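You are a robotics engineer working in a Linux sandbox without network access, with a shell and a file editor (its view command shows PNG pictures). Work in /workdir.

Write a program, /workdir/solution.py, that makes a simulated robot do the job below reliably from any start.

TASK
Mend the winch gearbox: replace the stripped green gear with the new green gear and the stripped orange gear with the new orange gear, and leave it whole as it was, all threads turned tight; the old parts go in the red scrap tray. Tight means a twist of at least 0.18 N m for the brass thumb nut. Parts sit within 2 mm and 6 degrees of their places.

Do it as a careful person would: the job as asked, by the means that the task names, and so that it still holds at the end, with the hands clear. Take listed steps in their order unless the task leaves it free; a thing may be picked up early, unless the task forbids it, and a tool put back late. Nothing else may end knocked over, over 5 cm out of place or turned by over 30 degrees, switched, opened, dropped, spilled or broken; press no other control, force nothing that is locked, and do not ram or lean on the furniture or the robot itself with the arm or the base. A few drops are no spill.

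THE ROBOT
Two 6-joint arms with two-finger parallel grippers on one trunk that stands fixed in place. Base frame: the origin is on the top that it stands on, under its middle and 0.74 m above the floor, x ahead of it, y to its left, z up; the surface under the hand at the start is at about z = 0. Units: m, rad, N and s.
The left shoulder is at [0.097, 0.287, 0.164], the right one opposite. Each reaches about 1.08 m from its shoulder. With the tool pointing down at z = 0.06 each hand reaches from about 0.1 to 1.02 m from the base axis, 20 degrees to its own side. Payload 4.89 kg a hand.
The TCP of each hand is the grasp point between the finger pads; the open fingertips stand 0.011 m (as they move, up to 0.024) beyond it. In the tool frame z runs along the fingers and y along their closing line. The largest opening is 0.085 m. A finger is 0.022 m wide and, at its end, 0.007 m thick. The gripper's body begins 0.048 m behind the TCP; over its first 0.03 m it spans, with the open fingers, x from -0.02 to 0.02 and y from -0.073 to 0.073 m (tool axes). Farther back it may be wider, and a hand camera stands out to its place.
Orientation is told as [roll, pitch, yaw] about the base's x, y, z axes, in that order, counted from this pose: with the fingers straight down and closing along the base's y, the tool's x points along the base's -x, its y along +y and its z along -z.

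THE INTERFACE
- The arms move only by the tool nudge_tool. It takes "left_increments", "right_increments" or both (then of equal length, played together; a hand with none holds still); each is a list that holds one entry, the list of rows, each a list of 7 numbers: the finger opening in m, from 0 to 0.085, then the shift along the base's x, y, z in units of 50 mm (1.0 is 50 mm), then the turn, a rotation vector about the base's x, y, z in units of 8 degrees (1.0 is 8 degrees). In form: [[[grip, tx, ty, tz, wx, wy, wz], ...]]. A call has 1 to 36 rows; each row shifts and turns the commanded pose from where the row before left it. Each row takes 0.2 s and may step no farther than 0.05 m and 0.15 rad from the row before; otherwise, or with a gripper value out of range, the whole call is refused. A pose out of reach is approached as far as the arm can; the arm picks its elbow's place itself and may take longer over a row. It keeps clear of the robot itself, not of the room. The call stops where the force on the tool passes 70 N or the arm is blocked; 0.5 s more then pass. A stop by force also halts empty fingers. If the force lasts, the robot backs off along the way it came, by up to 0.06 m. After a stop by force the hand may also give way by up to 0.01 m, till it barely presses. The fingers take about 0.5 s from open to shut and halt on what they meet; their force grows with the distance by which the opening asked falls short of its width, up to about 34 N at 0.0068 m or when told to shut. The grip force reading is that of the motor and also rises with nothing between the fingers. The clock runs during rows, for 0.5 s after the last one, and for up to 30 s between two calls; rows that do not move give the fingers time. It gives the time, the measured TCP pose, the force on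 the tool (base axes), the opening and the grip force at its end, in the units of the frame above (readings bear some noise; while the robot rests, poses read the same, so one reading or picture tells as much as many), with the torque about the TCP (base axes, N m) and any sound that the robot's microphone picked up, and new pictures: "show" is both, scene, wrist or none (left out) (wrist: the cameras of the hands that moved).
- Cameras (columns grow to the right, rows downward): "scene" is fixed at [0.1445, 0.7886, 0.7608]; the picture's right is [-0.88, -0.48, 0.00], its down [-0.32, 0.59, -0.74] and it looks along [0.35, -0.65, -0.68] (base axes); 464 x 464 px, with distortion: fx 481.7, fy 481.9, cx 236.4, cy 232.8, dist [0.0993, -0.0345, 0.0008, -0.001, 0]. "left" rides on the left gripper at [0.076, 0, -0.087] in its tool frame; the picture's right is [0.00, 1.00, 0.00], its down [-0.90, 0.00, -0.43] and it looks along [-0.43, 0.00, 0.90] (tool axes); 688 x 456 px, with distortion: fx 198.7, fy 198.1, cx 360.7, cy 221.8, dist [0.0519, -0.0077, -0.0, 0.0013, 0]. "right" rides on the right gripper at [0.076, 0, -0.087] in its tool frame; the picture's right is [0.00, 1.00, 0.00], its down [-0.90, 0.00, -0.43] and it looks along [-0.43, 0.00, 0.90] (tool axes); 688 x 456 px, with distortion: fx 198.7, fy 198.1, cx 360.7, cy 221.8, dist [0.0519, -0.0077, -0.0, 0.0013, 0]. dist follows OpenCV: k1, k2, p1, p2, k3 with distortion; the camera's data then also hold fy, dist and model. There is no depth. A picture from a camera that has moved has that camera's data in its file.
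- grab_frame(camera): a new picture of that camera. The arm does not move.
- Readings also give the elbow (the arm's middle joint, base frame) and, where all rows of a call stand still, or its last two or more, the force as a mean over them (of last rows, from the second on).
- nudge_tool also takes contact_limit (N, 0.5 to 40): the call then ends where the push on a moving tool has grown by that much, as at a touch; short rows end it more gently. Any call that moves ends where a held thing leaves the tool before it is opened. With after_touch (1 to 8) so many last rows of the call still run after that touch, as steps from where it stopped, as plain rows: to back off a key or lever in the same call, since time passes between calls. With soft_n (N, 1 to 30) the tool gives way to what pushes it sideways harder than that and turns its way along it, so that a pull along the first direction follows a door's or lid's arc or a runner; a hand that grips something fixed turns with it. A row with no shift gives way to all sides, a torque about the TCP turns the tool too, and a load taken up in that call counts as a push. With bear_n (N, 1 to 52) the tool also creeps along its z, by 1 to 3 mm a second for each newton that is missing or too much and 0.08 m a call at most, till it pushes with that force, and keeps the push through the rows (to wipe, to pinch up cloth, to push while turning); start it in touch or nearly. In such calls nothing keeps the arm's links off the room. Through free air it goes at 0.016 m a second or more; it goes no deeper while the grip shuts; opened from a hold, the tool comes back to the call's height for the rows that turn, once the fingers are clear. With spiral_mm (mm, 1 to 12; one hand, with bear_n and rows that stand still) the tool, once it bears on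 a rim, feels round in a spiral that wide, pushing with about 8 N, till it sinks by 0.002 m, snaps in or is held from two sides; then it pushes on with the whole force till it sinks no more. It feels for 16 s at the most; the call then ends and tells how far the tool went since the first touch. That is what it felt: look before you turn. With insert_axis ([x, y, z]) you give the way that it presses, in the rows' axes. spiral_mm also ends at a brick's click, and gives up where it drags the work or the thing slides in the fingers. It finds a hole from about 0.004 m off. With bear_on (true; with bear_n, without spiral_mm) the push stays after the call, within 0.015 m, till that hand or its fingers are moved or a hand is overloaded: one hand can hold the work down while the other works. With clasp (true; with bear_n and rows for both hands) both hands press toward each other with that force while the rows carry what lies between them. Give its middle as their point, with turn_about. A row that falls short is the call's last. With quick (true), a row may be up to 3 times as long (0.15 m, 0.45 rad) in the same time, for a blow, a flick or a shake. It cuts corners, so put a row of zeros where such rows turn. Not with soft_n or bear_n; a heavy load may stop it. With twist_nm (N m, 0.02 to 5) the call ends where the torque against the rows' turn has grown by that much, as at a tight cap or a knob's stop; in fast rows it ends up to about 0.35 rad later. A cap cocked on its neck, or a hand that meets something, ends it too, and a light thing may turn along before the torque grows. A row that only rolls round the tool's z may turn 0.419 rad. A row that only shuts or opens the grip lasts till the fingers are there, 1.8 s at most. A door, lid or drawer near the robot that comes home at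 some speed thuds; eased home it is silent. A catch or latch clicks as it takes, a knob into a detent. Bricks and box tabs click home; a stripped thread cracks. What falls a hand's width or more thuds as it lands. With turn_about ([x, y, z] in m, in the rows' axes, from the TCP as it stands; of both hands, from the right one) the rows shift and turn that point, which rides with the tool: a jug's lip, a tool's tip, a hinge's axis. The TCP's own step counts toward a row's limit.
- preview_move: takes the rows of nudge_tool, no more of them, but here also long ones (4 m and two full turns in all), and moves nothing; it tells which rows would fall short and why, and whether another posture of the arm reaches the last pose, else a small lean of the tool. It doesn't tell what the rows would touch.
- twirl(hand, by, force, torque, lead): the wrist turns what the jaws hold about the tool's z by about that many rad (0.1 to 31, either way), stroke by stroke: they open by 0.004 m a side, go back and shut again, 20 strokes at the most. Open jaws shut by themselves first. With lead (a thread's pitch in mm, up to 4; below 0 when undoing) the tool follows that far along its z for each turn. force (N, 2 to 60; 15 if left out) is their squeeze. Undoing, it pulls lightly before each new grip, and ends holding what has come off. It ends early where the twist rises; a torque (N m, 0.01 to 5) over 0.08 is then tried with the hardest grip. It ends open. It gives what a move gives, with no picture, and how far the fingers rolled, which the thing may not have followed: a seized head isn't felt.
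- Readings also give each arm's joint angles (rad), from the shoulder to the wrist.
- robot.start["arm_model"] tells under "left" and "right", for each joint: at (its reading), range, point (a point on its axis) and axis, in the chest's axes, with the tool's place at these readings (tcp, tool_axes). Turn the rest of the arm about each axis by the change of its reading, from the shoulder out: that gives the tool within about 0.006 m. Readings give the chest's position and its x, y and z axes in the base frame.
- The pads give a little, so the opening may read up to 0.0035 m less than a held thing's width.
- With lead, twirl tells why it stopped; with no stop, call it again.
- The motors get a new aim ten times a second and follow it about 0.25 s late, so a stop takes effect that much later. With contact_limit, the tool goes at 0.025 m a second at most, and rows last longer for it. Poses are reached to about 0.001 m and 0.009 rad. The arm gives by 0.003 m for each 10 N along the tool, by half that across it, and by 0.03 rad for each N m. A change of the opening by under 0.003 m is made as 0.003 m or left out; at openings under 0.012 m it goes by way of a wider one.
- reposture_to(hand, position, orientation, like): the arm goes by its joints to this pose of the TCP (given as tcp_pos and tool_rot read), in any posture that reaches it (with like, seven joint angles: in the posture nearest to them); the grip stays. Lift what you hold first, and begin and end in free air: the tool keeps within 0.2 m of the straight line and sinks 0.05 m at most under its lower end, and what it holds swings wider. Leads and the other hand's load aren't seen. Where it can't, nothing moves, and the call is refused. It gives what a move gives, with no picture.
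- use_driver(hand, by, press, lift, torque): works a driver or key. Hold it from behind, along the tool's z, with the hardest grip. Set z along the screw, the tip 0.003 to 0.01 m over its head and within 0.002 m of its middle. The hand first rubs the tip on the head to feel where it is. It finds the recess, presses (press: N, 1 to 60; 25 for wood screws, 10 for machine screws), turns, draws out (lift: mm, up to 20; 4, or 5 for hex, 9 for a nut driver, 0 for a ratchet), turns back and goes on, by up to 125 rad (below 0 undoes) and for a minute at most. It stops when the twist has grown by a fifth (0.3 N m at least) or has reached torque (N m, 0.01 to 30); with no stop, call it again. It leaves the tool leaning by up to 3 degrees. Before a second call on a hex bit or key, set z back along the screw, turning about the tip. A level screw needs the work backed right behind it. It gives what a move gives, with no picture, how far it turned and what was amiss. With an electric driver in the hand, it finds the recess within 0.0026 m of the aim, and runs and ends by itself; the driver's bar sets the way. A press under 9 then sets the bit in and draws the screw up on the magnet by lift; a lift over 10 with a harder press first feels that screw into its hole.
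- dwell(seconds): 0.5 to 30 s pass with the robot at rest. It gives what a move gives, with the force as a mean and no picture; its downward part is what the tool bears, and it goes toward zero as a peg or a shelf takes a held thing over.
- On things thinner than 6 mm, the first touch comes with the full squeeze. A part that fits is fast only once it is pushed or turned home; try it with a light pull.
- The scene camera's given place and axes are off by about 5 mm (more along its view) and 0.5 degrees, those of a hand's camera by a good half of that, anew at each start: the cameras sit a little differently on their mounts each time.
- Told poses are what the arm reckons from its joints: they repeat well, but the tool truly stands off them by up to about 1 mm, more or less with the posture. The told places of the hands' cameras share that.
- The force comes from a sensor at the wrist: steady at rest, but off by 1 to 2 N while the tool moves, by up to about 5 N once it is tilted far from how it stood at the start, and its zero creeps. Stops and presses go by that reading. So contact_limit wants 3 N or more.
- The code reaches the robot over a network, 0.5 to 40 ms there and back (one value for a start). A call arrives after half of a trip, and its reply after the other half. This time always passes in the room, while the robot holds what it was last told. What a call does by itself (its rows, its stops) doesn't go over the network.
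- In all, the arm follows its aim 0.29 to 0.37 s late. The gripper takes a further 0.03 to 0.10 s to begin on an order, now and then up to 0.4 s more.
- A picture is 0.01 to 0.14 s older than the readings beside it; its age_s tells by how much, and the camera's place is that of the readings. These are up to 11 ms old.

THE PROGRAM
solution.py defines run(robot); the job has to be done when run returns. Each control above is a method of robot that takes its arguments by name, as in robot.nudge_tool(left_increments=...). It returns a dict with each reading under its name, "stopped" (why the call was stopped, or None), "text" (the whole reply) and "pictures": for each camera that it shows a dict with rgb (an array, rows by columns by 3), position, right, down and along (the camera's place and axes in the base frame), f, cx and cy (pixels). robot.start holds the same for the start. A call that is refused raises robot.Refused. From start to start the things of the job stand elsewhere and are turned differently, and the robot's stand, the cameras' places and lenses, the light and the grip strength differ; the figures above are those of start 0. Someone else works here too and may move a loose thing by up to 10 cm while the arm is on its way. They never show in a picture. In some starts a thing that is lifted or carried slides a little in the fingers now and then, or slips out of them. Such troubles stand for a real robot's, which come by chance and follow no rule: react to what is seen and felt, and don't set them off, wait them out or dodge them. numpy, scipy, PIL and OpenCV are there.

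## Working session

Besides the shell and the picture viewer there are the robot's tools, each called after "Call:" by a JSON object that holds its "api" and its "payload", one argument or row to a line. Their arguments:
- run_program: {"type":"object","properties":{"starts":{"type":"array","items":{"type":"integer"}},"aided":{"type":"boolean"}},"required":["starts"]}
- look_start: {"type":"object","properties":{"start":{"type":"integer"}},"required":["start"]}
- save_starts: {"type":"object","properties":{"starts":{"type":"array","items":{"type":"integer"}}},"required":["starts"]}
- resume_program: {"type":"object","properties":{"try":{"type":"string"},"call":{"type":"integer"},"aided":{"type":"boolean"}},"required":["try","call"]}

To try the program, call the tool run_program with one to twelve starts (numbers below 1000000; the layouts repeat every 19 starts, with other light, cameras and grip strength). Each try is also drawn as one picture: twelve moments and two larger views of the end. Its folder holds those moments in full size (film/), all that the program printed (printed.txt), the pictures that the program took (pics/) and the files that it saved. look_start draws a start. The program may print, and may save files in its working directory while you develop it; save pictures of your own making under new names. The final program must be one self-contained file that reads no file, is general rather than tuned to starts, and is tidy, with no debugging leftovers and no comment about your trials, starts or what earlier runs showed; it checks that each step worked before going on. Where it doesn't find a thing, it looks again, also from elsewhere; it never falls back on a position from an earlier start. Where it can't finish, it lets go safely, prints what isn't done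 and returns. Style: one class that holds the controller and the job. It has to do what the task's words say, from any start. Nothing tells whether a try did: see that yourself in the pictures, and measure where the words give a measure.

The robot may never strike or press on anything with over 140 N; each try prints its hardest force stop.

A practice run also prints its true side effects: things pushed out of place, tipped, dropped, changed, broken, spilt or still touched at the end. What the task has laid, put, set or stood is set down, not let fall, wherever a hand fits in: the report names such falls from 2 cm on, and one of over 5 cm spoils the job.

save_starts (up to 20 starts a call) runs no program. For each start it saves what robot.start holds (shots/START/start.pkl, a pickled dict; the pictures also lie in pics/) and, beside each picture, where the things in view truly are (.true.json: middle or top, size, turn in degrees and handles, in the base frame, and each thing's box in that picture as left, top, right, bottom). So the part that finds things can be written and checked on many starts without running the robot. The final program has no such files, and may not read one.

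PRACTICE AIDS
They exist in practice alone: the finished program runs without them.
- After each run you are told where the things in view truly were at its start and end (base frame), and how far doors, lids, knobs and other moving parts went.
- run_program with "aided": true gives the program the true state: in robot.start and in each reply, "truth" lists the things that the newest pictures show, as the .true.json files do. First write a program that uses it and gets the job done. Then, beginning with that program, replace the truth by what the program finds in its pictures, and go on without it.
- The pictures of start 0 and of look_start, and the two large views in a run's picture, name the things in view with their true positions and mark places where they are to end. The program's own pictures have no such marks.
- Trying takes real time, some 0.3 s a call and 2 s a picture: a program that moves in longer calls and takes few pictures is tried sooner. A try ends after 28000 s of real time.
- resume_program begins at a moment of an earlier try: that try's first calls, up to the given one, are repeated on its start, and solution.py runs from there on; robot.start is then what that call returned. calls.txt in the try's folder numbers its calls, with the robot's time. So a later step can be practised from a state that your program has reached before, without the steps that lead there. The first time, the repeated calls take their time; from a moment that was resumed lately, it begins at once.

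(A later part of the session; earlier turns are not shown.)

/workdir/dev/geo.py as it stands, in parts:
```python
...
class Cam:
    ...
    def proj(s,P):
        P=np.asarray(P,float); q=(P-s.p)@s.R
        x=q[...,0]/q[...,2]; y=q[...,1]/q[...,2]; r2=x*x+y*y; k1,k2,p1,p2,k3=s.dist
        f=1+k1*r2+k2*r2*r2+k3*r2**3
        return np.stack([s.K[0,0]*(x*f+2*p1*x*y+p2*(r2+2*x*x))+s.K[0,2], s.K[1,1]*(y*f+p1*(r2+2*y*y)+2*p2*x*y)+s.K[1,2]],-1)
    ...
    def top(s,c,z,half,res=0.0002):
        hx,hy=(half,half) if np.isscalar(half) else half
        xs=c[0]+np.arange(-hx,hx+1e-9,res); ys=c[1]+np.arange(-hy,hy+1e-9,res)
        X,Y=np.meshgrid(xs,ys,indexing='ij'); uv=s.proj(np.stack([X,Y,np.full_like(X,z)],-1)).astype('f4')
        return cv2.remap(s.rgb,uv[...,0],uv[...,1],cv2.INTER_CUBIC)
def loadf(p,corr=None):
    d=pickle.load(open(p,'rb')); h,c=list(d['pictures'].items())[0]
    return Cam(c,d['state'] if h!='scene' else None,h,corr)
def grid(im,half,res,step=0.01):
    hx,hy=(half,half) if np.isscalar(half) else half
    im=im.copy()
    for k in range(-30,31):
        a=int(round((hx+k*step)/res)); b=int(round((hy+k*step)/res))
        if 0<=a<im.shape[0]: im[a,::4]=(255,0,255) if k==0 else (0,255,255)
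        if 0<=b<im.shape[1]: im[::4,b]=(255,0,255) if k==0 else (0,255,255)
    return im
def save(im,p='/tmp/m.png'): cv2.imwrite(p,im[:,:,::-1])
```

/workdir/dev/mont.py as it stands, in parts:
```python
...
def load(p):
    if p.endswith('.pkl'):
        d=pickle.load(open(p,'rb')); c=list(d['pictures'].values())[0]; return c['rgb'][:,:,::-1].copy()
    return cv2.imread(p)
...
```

Call:
{"api": "run_program", "payload": {
  "starts": [23,30,35,41,48,51],
  "aided": true
}}

```text
start 23: the program ran to its end; ended at 50 s after 40 calls; force stops 0; side effects: none; picture: runs/012_start23/film.png
truly, at the start (base frame, m): bearing bar middle [0.28, 0.034, 0.076], turned -90.0 degrees; green gear middle [0.116, 0.068, 0.017], turned -127.0 degrees; orange gear middle [0.369, 0.349, 0.013], turned -59.0 degrees; blue gear middle [0.28, -0.015, 0.057], turned -90.0 degrees; brass thumb nut middle [0.28, 0.124, 0.078], turned -90.0 degrees; brass thumb nut middle [0.28, -0.055, 0.078], turned -90.0 degrees; stripped green gear middle [0.282, 0.058, 0.048], turned -90.0 degrees; stripped orange gear middle [0.282, 0.022, 0.053], turned -90.0 degrees; red scrap tray inside top [0.26, -0.25, 0.004], turned -90.0 degrees; gearbox leaflet middle [0.479, 0.025, 0.133], turned -78.0 degrees
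truly, at the end (base frame, m): bearing bar middle [0.28, 0.034, 0.076], turned -90.0 degrees; green gear middle [0.116, 0.068, 0.017], turned -127.0 degrees; orange gear middle [0.369, 0.349, 0.013], turned -59.0 degrees; blue gear middle [0.28, -0.015, 0.057], turned -90.0 degrees; brass thumb nut middle [0.28, 0.124, 0.078], turned -90.0 degrees; brass thumb nut middle [0.28, -0.055, 0.078], turned -90.0 degrees; stripped green gear middle [0.282, 0.058, 0.048], turned -90.0 degrees; stripped orange gear middle [0.282, 0.022, 0.053], turned -90.0 degrees; gearbox leaflet middle [0.479, 0.025, 0.133], turned -78.0 degrees
green gear [0.116, 0.068, 0.017]
orange gear [0.369, 0.349, 0.013]

start 30: the program ran to its end; ended at 50 s after 40 calls; force stops 0; side effects: none; picture: runs/012_start30/film.png
truly, at the start (base frame, m): bearing bar middle [0.33, -0.016, 0.076], turned -90.0 degrees; orange gear middle [0.383, 0.286, 0.013], turned 3.0 degrees; blue gear middle [0.33, -0.065, 0.057], turned -90.0 degrees; brass thumb nut middle [0.33, 0.074, 0.078], turned -90.0 degrees; brass thumb nut middle [0.33, -0.105, 0.078], turned -90.0 degrees; stripped green gear middle [0.332, 0.008, 0.048], turned -90.0 degrees; stripped orange gear middle [0.332, -0.028, 0.053], turned -90.0 degrees; red scrap tray inside top [0.31, -0.3, 0.004], turned -90.0 degrees; gearbox leaflet middle [0.575, 0.085, 0.133], turned -85.0 degrees; red scrap tray middle [0.31, -0.3, 0.015], turned -90.0 degrees
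truly, at the end (base frame, m): bearing bar middle [0.33, -0.016, 0.076], turned -90.0 degrees; orange gear middle [0.383, 0.286, 0.013], turned 3.0 degrees; red scrap tray inside top [0.31, -0.3, 0.004], turned -90.0 degrees; gearbox leaflet middle [0.575, 0.085, 0.133], turned -85.0 degrees
green gear [0.115, 0.046, 0.017]
orange gear [0.383, 0.286, 0.013]

start 35: the program ran to its end; ended at 42 s after 35 calls; force stops 0; side effects: none; picture: runs/012_start35/film.png
truly, at the start (base frame, m): bearing bar middle [0.33, -0.015, 0.076], turned -90.0 degrees; green gear middle [0.307, 0.2, 0.017], turned -72.0 degrees; orange gear middle [0.22, 0.21, 0.013], turned -24.0 degrees; blue gear middle [0.33, -0.064, 0.057], turned -90.0 degrees; brass thumb nut middle [0.33, 0.074, 0.078], turned -90.0 degrees; brass thumb nut middle [0.33, -0.105, 0.078], turned -90.0 degrees; stripped green gear middle [0.332, 0.008, 0.048], turned -90.0 degrees; stripped orange gear middle [0.332, -0.028, 0.053], turned -90.0 degrees; red scrap tray inside top [0.31, -0.3, 0.004], turned -90.0 degrees; gearbox leaflet middle [0.559, -0.039, 0.133], turned -86.0 degrees; red scrap tray middle [0.31, -0.3, 0.015], turned -90.0 degrees
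truly, at the end (base frame, m): bearing bar middle [0.33, -0.015, 0.076], turned -90.0 degrees; green gear middle [0.307, 0.2, 0.017], turned -72.0 degrees; orange gear middle [0.22, 0.21, 0.013], turned -24.0 degrees; blue gear middle [0.33, -0.064, 0.057], turned -90.0 degrees; brass thumb nut middle [0.33, 0.074, 0.078], turned -90.0 degrees; brass thumb nut middle [0.33, -0.105, 0.078], turned -90.0 degrees; stripped green gear middle [0.332, 0.008, 0.048], turned -90.0 degrees; stripped orange gear middle [0.332, -0.028, 0.053], turned -90.0 degrees; red scrap tray inside top [0.31, -0.3, 0.004], turned -90.0 degrees; gearbox leaflet middle [0.559, -0.039, 0.133], turned -86.0 degrees
green gear [0.307, 0.2, 0.017]
orange gear [0.22, 0.21, 0.013]

start 41: the program ran to its end; ended at 44 s after 35 calls; force stops 0; side effects: none; picture: runs/012_start41/film.png
truly, at the start (base frame, m): bearing bar middle [0.28, -0.065, 0.076], turned -90.0 degrees; green gear middle [0.125, 0.026, 0.017], turned 101.0 degrees; orange gear middle [0.145, 0.278, 0.013], turned 69.0 degrees; blue gear middle [0.28, -0.114, 0.057], turned -90.0 degrees; brass thumb nut middle [0.28, 0.024, 0.078], turned -90.0 degrees; brass thumb nut middle [0.28, -0.155, 0.078], turned -90.0 degrees; stripped green gear middle [0.282, -0.042, 0.048], turned -90.0 degrees; stripped orange gear middle [0.282, -0.078, 0.053], turned -90.0 degrees; red scrap tray inside top [0.26, -0.35, 0.004], turned -90.0 degrees; gearbox leaflet middle [0.456, -0.085, 0.133], turned -91.0 degrees
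truly, at the end (base frame, m): bearing bar middle [0.28, -0.065, 0.076], turned -90.0 degrees; green gear middle [0.125, 0.026, 0.017], turned 101.0 degrees; orange gear middle [0.145, 0.278, 0.013], turned 69.0 degrees; blue gear middle [0.28, -0.114, 0.057], turned -90.0 degrees; brass thumb nut middle [0.28, 0.024, 0.078], turned -90.0 degrees; brass thumb nut middle [0.28, -0.155, 0.078], turned -90.0 degrees; stripped green gear middle [0.282, -0.042, 0.048], turned -90.0 degrees; stripped orange gear middle [0.282, -0.078, 0.053], turned -90.0 degrees; red scrap tray inside top [0.26, -0.35, 0.004], turned -90.0 degrees; gearbox leaflet middle [0.456, -0.085, 0.133], turned -91.0 degrees; red scrap tray middle [0.26, -0.35, 0.015], turned -90.0 degrees
green gear [0.125, 0.026, 0.017]
orange gear [0.145, 0.278, 0.013]

start 48: the program ran to its end; ended at 49 s after 40 calls; force stops 0; side effects: none; picture: runs/012_start48/film.png
truly, at the start (base frame, m): bearing bar middle [0.28, -0.115, 0.076], turned -90.0 degrees; green gear middle [0.135, -0.065, 0.017], turned 67.0 degrees; orange gear middle [0.377, -0.145, 0.013], turned 45.0 degrees; blue gear middle [0.28, -0.164, 0.057], turned -90.0 degrees; brass thumb nut middle [0.28, -0.026, 0.078], turned -90.0 degrees; brass thumb nut middle [0.28, -0.205, 0.078], turned -90.0 degrees; stripped green gear middle [0.282, -0.092, 0.048], turned -90.0 degrees; stripped orange gear middle [0.282, -0.128, 0.053], turned -90.0 degrees; red scrap tray inside top [0.26, -0.4, 0.004], turned -90.0 degrees; gearbox leaflet middle [0.561, -0.133, 0.133], turned -91.0 degrees; maze wall middle [0.432, -0.791, 0.018], turned -90.0 degrees; maze wall middle [0.386, -0.791, 0.018], turned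 -90.0 degrees; maze wall middle [0.34, -0.791, 0.018], turned -90.0 degrees; red scrap tray middle [0.26, -0.4, 0.015], turned -90.0 degrees; maze wall middle [0.294, -0.791, 0.018], turned -90.0 degrees; maze wall middle [0.248, -0.791, 0.018], turned -90.0 degrees
truly, at the end (base frame, m): bearing bar middle [0.28, -0.115, 0.076], turned -90.0 degrees; orange gear middle [0.377, -0.145, 0.013], turned 45.0 degrees; blue gear middle [0.28, -0.164, 0.057], turned -90.0 degrees; brass thumb nut middle [0.28, -0.026, 0.078], turned -90.0 degrees; brass thumb nut middle [0.28, -0.205, 0.078], turned -90.0 degrees; stripped green gear middle [0.282, -0.092, 0.048], turned -90.0 degrees; stripped orange gear middle [0.282, -0.128, 0.053], turned -90.0 degrees; red scrap tray inside top [0.26, -0.4, 0.004], turned -90.0 degrees; gearbox leaflet middle [0.561, -0.133, 0.133], turned -91.0 degrees; red scrap tray middle [0.26, -0.4, 0.015], turned -90.0 degrees
green gear [0.135, -0.065, 0.017]
orange gear [0.377, -0.145, 0.013]

start 51: the program ran to its end; ended at 43 s after 35 calls; force stops 0; side effects: none; picture: runs/012_start51/film.png
truly, at the start (base frame, m): bearing bar middle [0.28, 0.034, 0.076], turned -90.0 degrees; green gear middle [0.381, 0.21, 0.017], turned 120.0 degrees; orange gear middle [0.14, 0.27, 0.013], turned 115.0 degrees; blue gear middle [0.28, -0.015, 0.057], turned -90.0 degrees; brass thumb nut middle [0.28, 0.124, 0.078], turned -90.0 degrees; brass thumb nut middle [0.28, -0.055, 0.078], turned -90.0 degrees; stripped green gear middle [0.282, 0.058, 0.048], turned -90.0 degrees; stripped orange gear middle [0.282, 0.022, 0.053], turned -90.0 degrees; red scrap tray inside top [0.26, -0.25, 0.004], turned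 -90.0 degrees; gearbox leaflet middle [0.552, -0.029, 0.133], turned -91.0 degrees; red scrap tray middle [0.26, -0.25, 0.015], turned -90.0 degrees
truly, at the end (base frame, m): bearing bar middle [0.28, 0.034, 0.076], turned -90.0 degrees; green gear middle [0.381, 0.21, 0.017], turned 120.0 degrees; orange gear middle [0.14, 0.27, 0.013], turned 115.0 degrees; blue gear middle [0.28, -0.015, 0.057], turned -90.0 degrees; brass thumb nut middle [0.28, 0.124, 0.078], turned -90.0 degrees; brass thumb nut middle [0.28, -0.055, 0.078], turned -90.0 degrees; stripped green gear middle [0.282, 0.058, 0.048], turned -90.0 degrees; stripped orange gear middle [0.282, 0.022, 0.053], turned -90.0 degrees; red scrap tray inside top [0.26, -0.25, 0.004], turned -90.0 degrees; gearbox leaflet middle [0.552, -0.029, 0.133], turned -91.0 degrees
green gear [0.381, 0.21, 0.017]
orange gear [0.14, 0.27, 0.013]
```

```bash
cd /workdir; python dev/mont.py runs/012_start*/f001* -c 3
```

```text
(no output)
```

View /tmp/m.png

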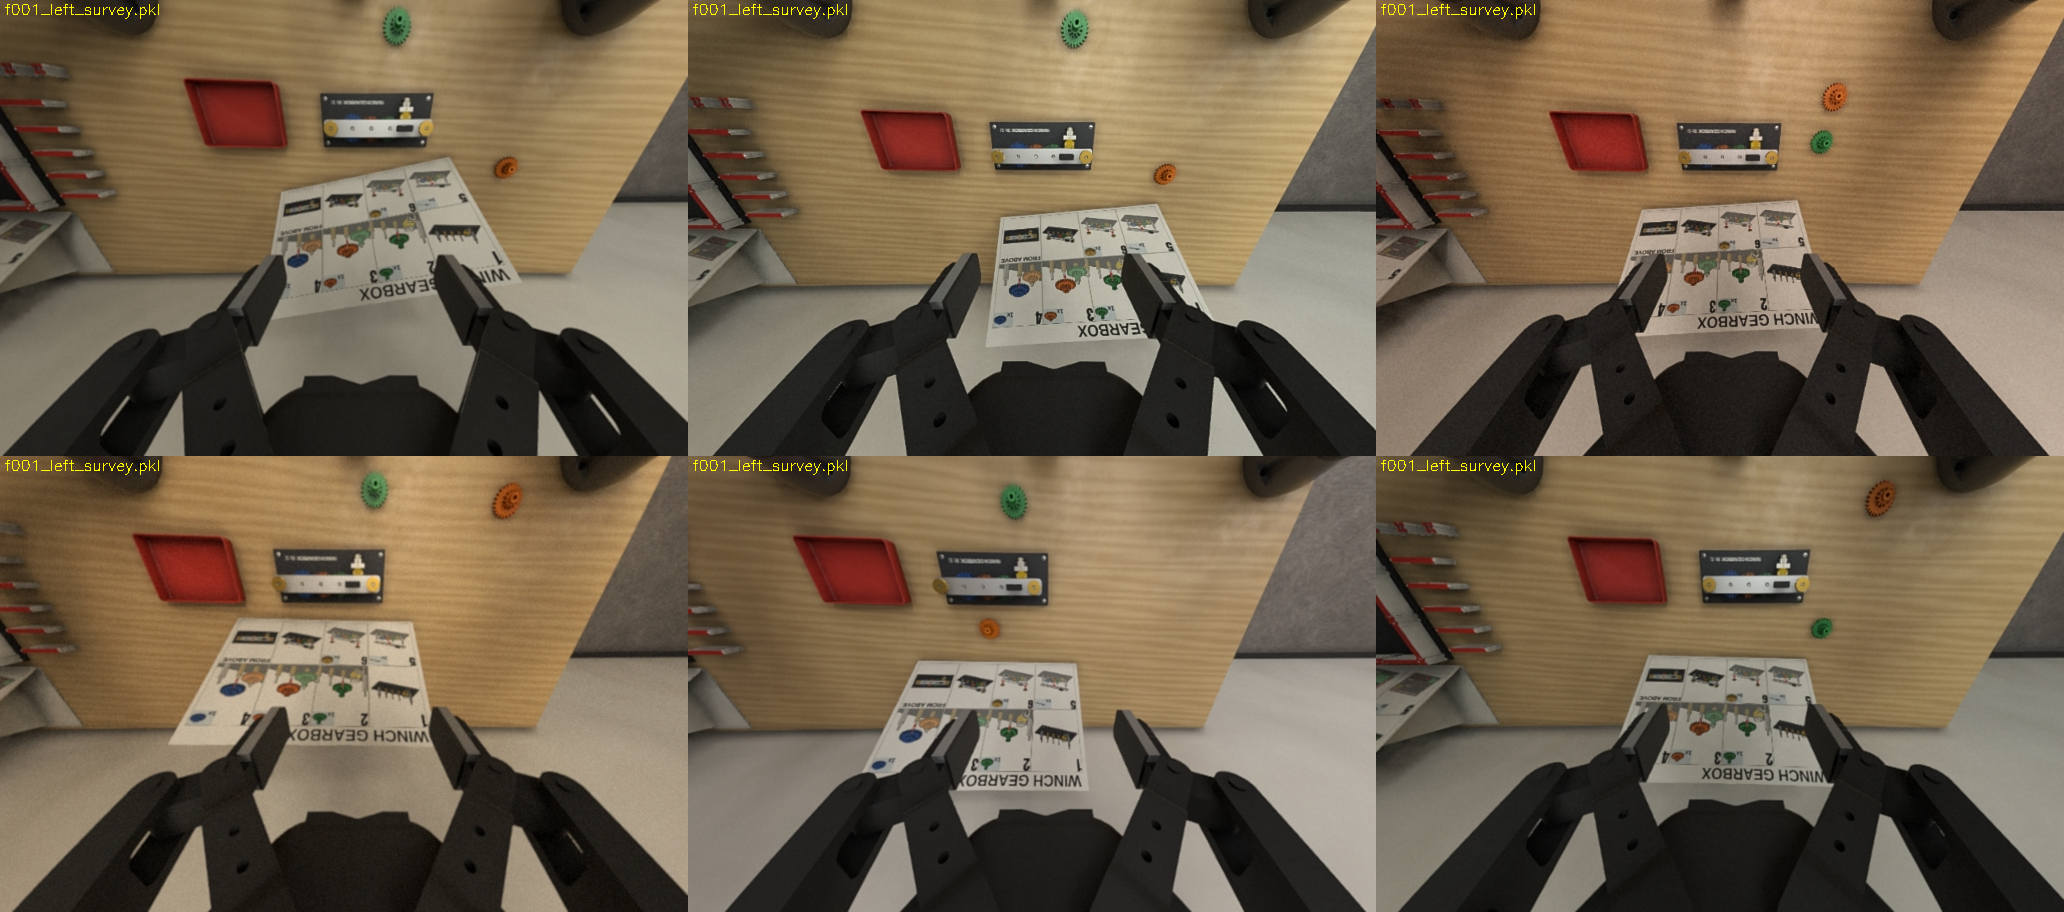

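```bash
cd /workdir; cat > /tmp/a.py <<'E'
import sys; sys.path.insert(0,'dev')
from geo import *
np.set_printoptions(precision=4,suppress=True)
for r in sorted(glob.glob('runs/012_*')):
    ts=[];rs=[]
    for f in sorted(glob.glob(r+'/f00[345]*.pkl')):
        c=loadf(f); ts.append(c.tR.T@(c.p-c.tp)); rs.append(Rot.from_matrix(c.tR.T@c.R).as_rotvec())
    print(r,*ts,rs[0],rs[1],c.K[0,2],c.K[1,2],c.dist)
d=pickle.load(open(f,'rb')); print({k:v for k,v in d['pictures']['left'].items() if k!='rgb'}); print(d['state']['left_tcp_pos'],d['state']['left_tool_rot'])
c=loadf('runs/007_start0/'+[f.split('/')[-1] for f in glob.glob('runs/007_start0/f011*')][0])
a=grid(c.top((0.33,0.0846),0.006,(0.08,0.13),0.00025),(0.08,0.13),0.00025)
c=loadf('runs/002_start0/f003_right_b.pkl')
b=grid(c.top((0.33,0.0846),0.071,(0.03,0.13),0.00025),(0.03,0.13),0.00025)
b2=grid(c.top((0.33,0.0846),0.086,(0.03,0.13),0.00025),(0.03,0.13),0.00025)
save(np.vstack([a,b,b2]))
E
python /tmp/a.py
```

```text
runs/012_start23 [ 0.0756 -0.001  -0.0868] [ 0.0775 -0.0004 -0.0869] [ 0.0752  0.0004 -0.0868] [-0.3499 -0.348   1.5422] [-0.3495 -0.3494  1.5421] 360.7 221.8 [ 0.0519 -0.0077 -0.      0.0013  0.    ]
runs/012_start30 [ 0.0764  0.0012 -0.0872] [ 0.0751  0.0002 -0.0871] [ 0.0776 -0.0002 -0.0869] [-0.3504 -0.3485  1.5408] [-0.3479 -0.3495  1.54  ] 360.7 221.8 [ 0.0519 -0.0077 -0.      0.0013  0.    ]
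runs/012_start35 [ 0.077   0.0008 -0.087 ] [ 0.0759  0.0007 -0.087 ] [ 0.0769 -0.001  -0.0866] [-0.3484 -0.3498  1.5441] [-0.3488 -0.3481  1.5443] 360.7 221.8 [ 0.0519 -0.0077 -0.      0.0013  0.    ]
runs/012_start41 [ 0.0768 -0.0008 -0.0869] [ 0.0772  0.0008 -0.0871] [ 0.0755 -0.0003 -0.0868] [-0.3493 -0.3478  1.5419] [-0.3484 -0.3496  1.5423] 360.7 221.8 [ 0.0519 -0.0077 -0.      0.0013  0.    ]
runs/012_start48 [ 0.0763 -0.001  -0.0869] [ 0.077   0.0003 -0.087 ] [ 0.0751 -0.0003 -0.0868] [-0.3505 -0.3484  1.5436] [-0.3499 -0.3494  1.5424] 360.7 221.8 [ 0.0519 -0.0077 -0.      0.0013  0.    ]
runs/012_start51 [ 0.078  -0.0001 -0.0867] [ 0.0762  0.0012 -0.0867] [ 0.0761 -0.0013 -0.087 ] [-0.3497 -0.3482  1.5414] [-0.3483 -0.3485  1.5411] 360.7 221.8 [ 0.0519 -0.0077 -0.      0.0013  0.    ]
{'position': array([0.278 , 0.0601, 0.2163]), 'right': array([1.    , 0.0023, 0.0011]), 'down': array([ 0.0016, -0.9022,  0.4313]), 'along': array([ 0.002 , -0.4313, -0.9022]), 'f': 198.7, 'cx': 360.7, 'cy': 221.8, 'fy': 198.1, 'dist': array([ 0.0519, -0.0077, -0.    ,  0.0013,  0.    ]), 'model': 'radial', 'age_s': 0.025}
[0.2796, -0.0162, 0.1295] [0.002, -0.002, -1.569]
```

View /tmp/m.png

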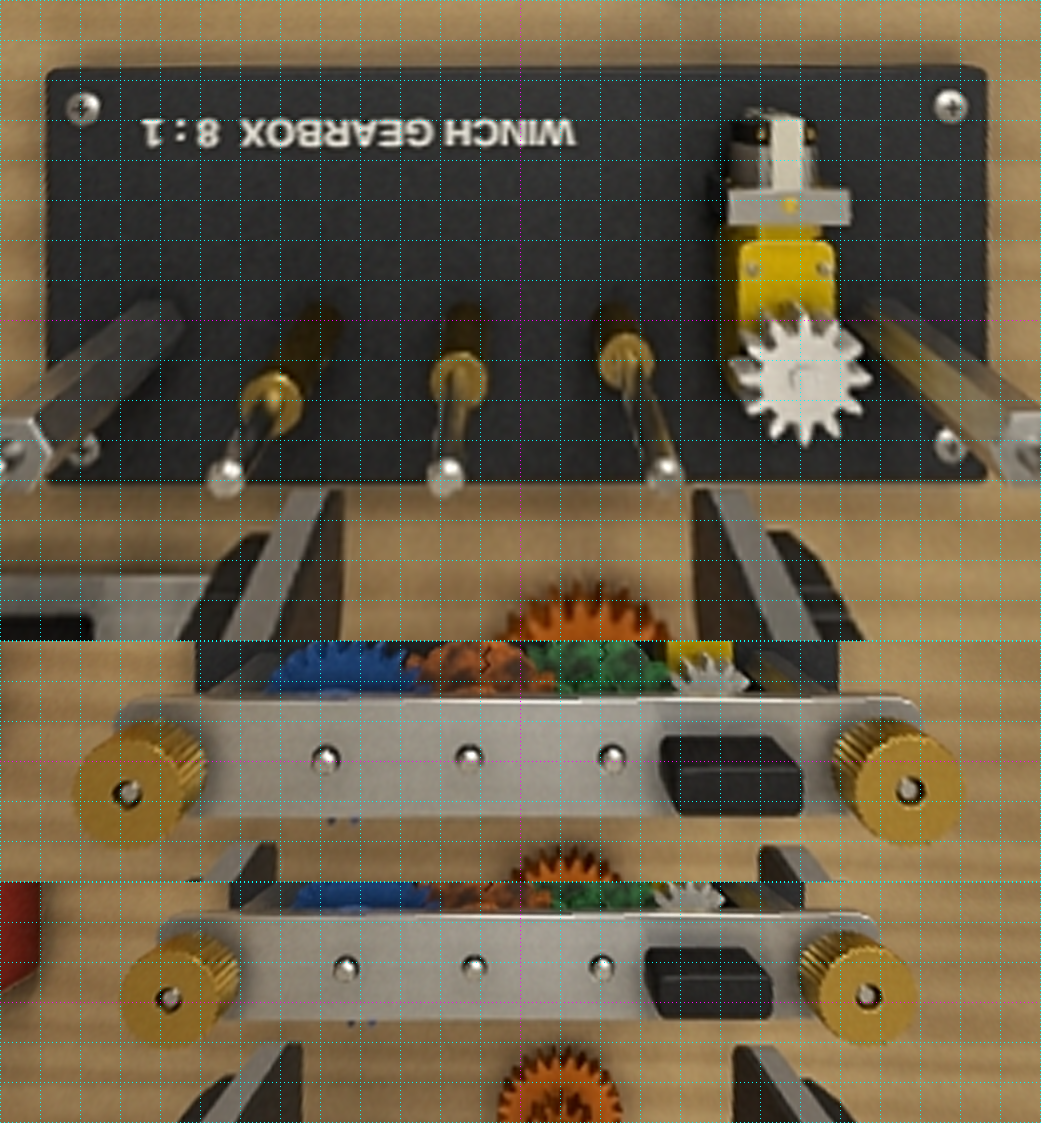

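```bash
cd /workdir; cat > /tmp/a.py <<'E'
import sys; sys.path.insert(0,'dev')
from geo import *
np.set_printoptions(precision=2,suppress=True,linewidth=200)
def samp(c,P):
    uv=c.proj(P).astype('f4'); ok=(uv[:,0]>0)&(uv[:,0]<687)&(uv[:,1]>0)&(uv[:,1]<250)
    if not ok.any(): return None
    return cv2.remap(cv2.GaussianBlur(c.rgb.astype('f4'),(0,0),0.8),uv[None,ok,0],uv[None,ok,1],1)[0]
def ring(c,r0,r1,z,n=300):
    a=np.random.rand(n)*6.28; r=r0+(r1-r0)*np.random.rand(n); return np.c_[c[0]+r*np.cos(a),c[1]+r*np.sin(a),np.full(n,z)]
def box(x0,x1,y0,y1,z,n=2000): return np.c_[np.random.uniform(x0,x1,n),np.random.uniform(y0,y1,n),np.full(n,z)]
out={}
for r in sorted(glob.glob('runs/012_*')):
    fs=sorted(glob.glob(r+'/f00[1-3]*.pkl')); c=loadf(fs[0])
    w=np.median(samp(c,box(0.1,0.45,-0.4,0.4,0)),0); print(r,w)
    for f in fs:
        c=loadf(f); T={t['name']:t for t in pickle.load(open(fs[0],'rb'))['truth']}
        b=T['bearing bar']['centre']; t=T['red scrap tray inside']['top']
        S={'wood':box(0.16,0.2,-0.3,-0.1,0),'wood2':box(0.2,0.33,0.4,0.5,0),'green':ring(T['green gear']['centre'],0,0.018,0.01),'orange':ring(T['orange gear']['centre'],0,0.018,0.01),'tray':box(t[0]-.05,t[0]+.05,t[1]-.07,t[1]+.07,0.02),
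         'plate':box(b[0]-0.04,b[0]-0.03,b[1]-0.09,b[1]+0.02,0.006),'bar':box(b[0]-0.01,b[0]+0.01,b[1]-0.07,b[1]+0.03,0.071),'nut':np.r_[ring([b[0],b[1]+0.0897],0.005,0.008,0.086),ring([b[0],b[1]-0.0897],0.005,0.008,0.086)]}
        l=T['gearbox leaflet']['centre']; S['paper']=box(l[0]-0.05,l[0]-0.049,l[1]-0.1,l[1]+0.1,0.08)
        for k,P in S.items():
            v=samp(c,P)
            if v is not None:
                v=(v+5)/(w+5); out.setdefault(k,[]).append(np.percentile(np.c_[np.log(v[:,0]/v[:,1]),np.log(v[:,2]/v[:,1]),np.log(v.mean(1))],[5,50,95],axis=0))
for k,v in out.items():
    v=np.array(v); print('%-7s'%k,*[ '%s: %5.2f [%5.2f %5.2f] %5.2f |'%(n,v[:,0,i].min(),v[:,1,i].min(),v[:,1,i].max(),v[:,2,i].max()) for i,n in enumerate(['R/G','B/G','lum'])])
E
python /tmp/a.py
```

```text
runs/012_start23 [134.68 110.96  75.46]
runs/012_start30 [161.44 137.2   95.11]
runs/012_start35 [153.03 116.97  77.71]
runs/012_start41 [161.   127.11  82.56]
runs/012_start48 [154.76 129.83  93.32]
runs/012_start51 [130.99 109.71  75.62]
wood    R/G: -0.04 [-0.02  0.02]  1.11 | B/G: -0.07 [-0.03  0.01]  0.12 | lum: -1.43 [-0.08  0.13]  0.19 |
wood2   R/G: -0.10 [-0.02  0.01]  0.03 | B/G: -0.05 [-0.02  0.05]  0.26 | lum: -0.21 [-0.03  0.16]  0.24 |
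green   R/G: -1.30 [-1.04 -0.60] -0.29 | B/G: -0.58 [-0.39 -0.07]  0.00 | lum: -1.42 [-0.97 -0.41] -0.01 |
orange  R/G:  0.27 [ 0.43  0.59]  0.86 | B/G: -1.74 [-1.01 -0.49] -0.31 | lum: -1.83 [-1.09 -0.26] -0.11 |
tray    R/G:  0.85 [ 0.92  1.03]  1.10 | B/G:  0.08 [ 0.12  0.19]  0.24 | lum: -1.20 [-0.81 -0.56] -0.45 |
plate   R/G: -0.30 [-0.20 -0.17] -0.08 | B/G:  0.27 [ 0.33  0.37]  0.57 | lum: -1.05 [-1.01 -0.68] -0.57 |
bar     R/G: -0.19 [-0.18 -0.14] -0.12 | B/G:  0.24 [ 0.28  0.33]  0.34 | lum: -0.33 [-0.03  0.56]  0.64 |
nut     R/G: -0.06 [-0.00  0.07]  0.10 | B/G: -0.60 [-0.51 -0.25]  0.00 | lum: -0.71 [-0.62  0.08]  0.23 |
paper   R/G: -0.19 [-0.16 -0.13] -0.09 | B/G:  0.17 [ 0.25  0.28]  0.32 | lum: -0.49 [ 0.28  0.40]  0.43 |
```

```bash
cd /workdir; cat > /tmp/a.py <<'E'
import sys; sys.path.insert(0,'dev')
from geo import *
ims=[]
def T(f,c,z,ch=None):
    cam=loadf(glob.glob(f)[0]); im=cam.top(c,z,0.032,0.000135)
    if ch is not None:
        w=im/np.array([175,140,95.]); v=w@np.array(ch); im=np.clip(128+v*300,0,255).astype('u1')[...,None].repeat(3,2)
    ims.append(im)
g=[-.717,1,-.283]; o=[.717,-1,.283]
for ch in (None,g): 
    T('runs/007_start0/f014*',(0.217,0.138),0.008,ch); T('runs/007_start0/f015*',(0.217,0.138),0.008,ch)
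for ch in (None,o): 
    T('runs/007_start0/f020*',(0.426,0.102),0.008,ch); T('runs/007_start0/f022*',(0.33,0.0716),0.088,ch)
T('runs/002_start0/f008*',(0.217,0.138),0.008); T('runs/009_start0/f007*',(0.2,-0.021),0.015); T('runs/009_start0/f007*',(0.2,-0.021),0.015,[0,1,-1]); T('runs/007_start0/f004*',(0.33,0.0716),0.048)
save(np.vstack([np.hstack(ims[i:i+4]) for i in range(0,12,4)]))
E
python /tmp/a.py
```

```text
(no output)
```

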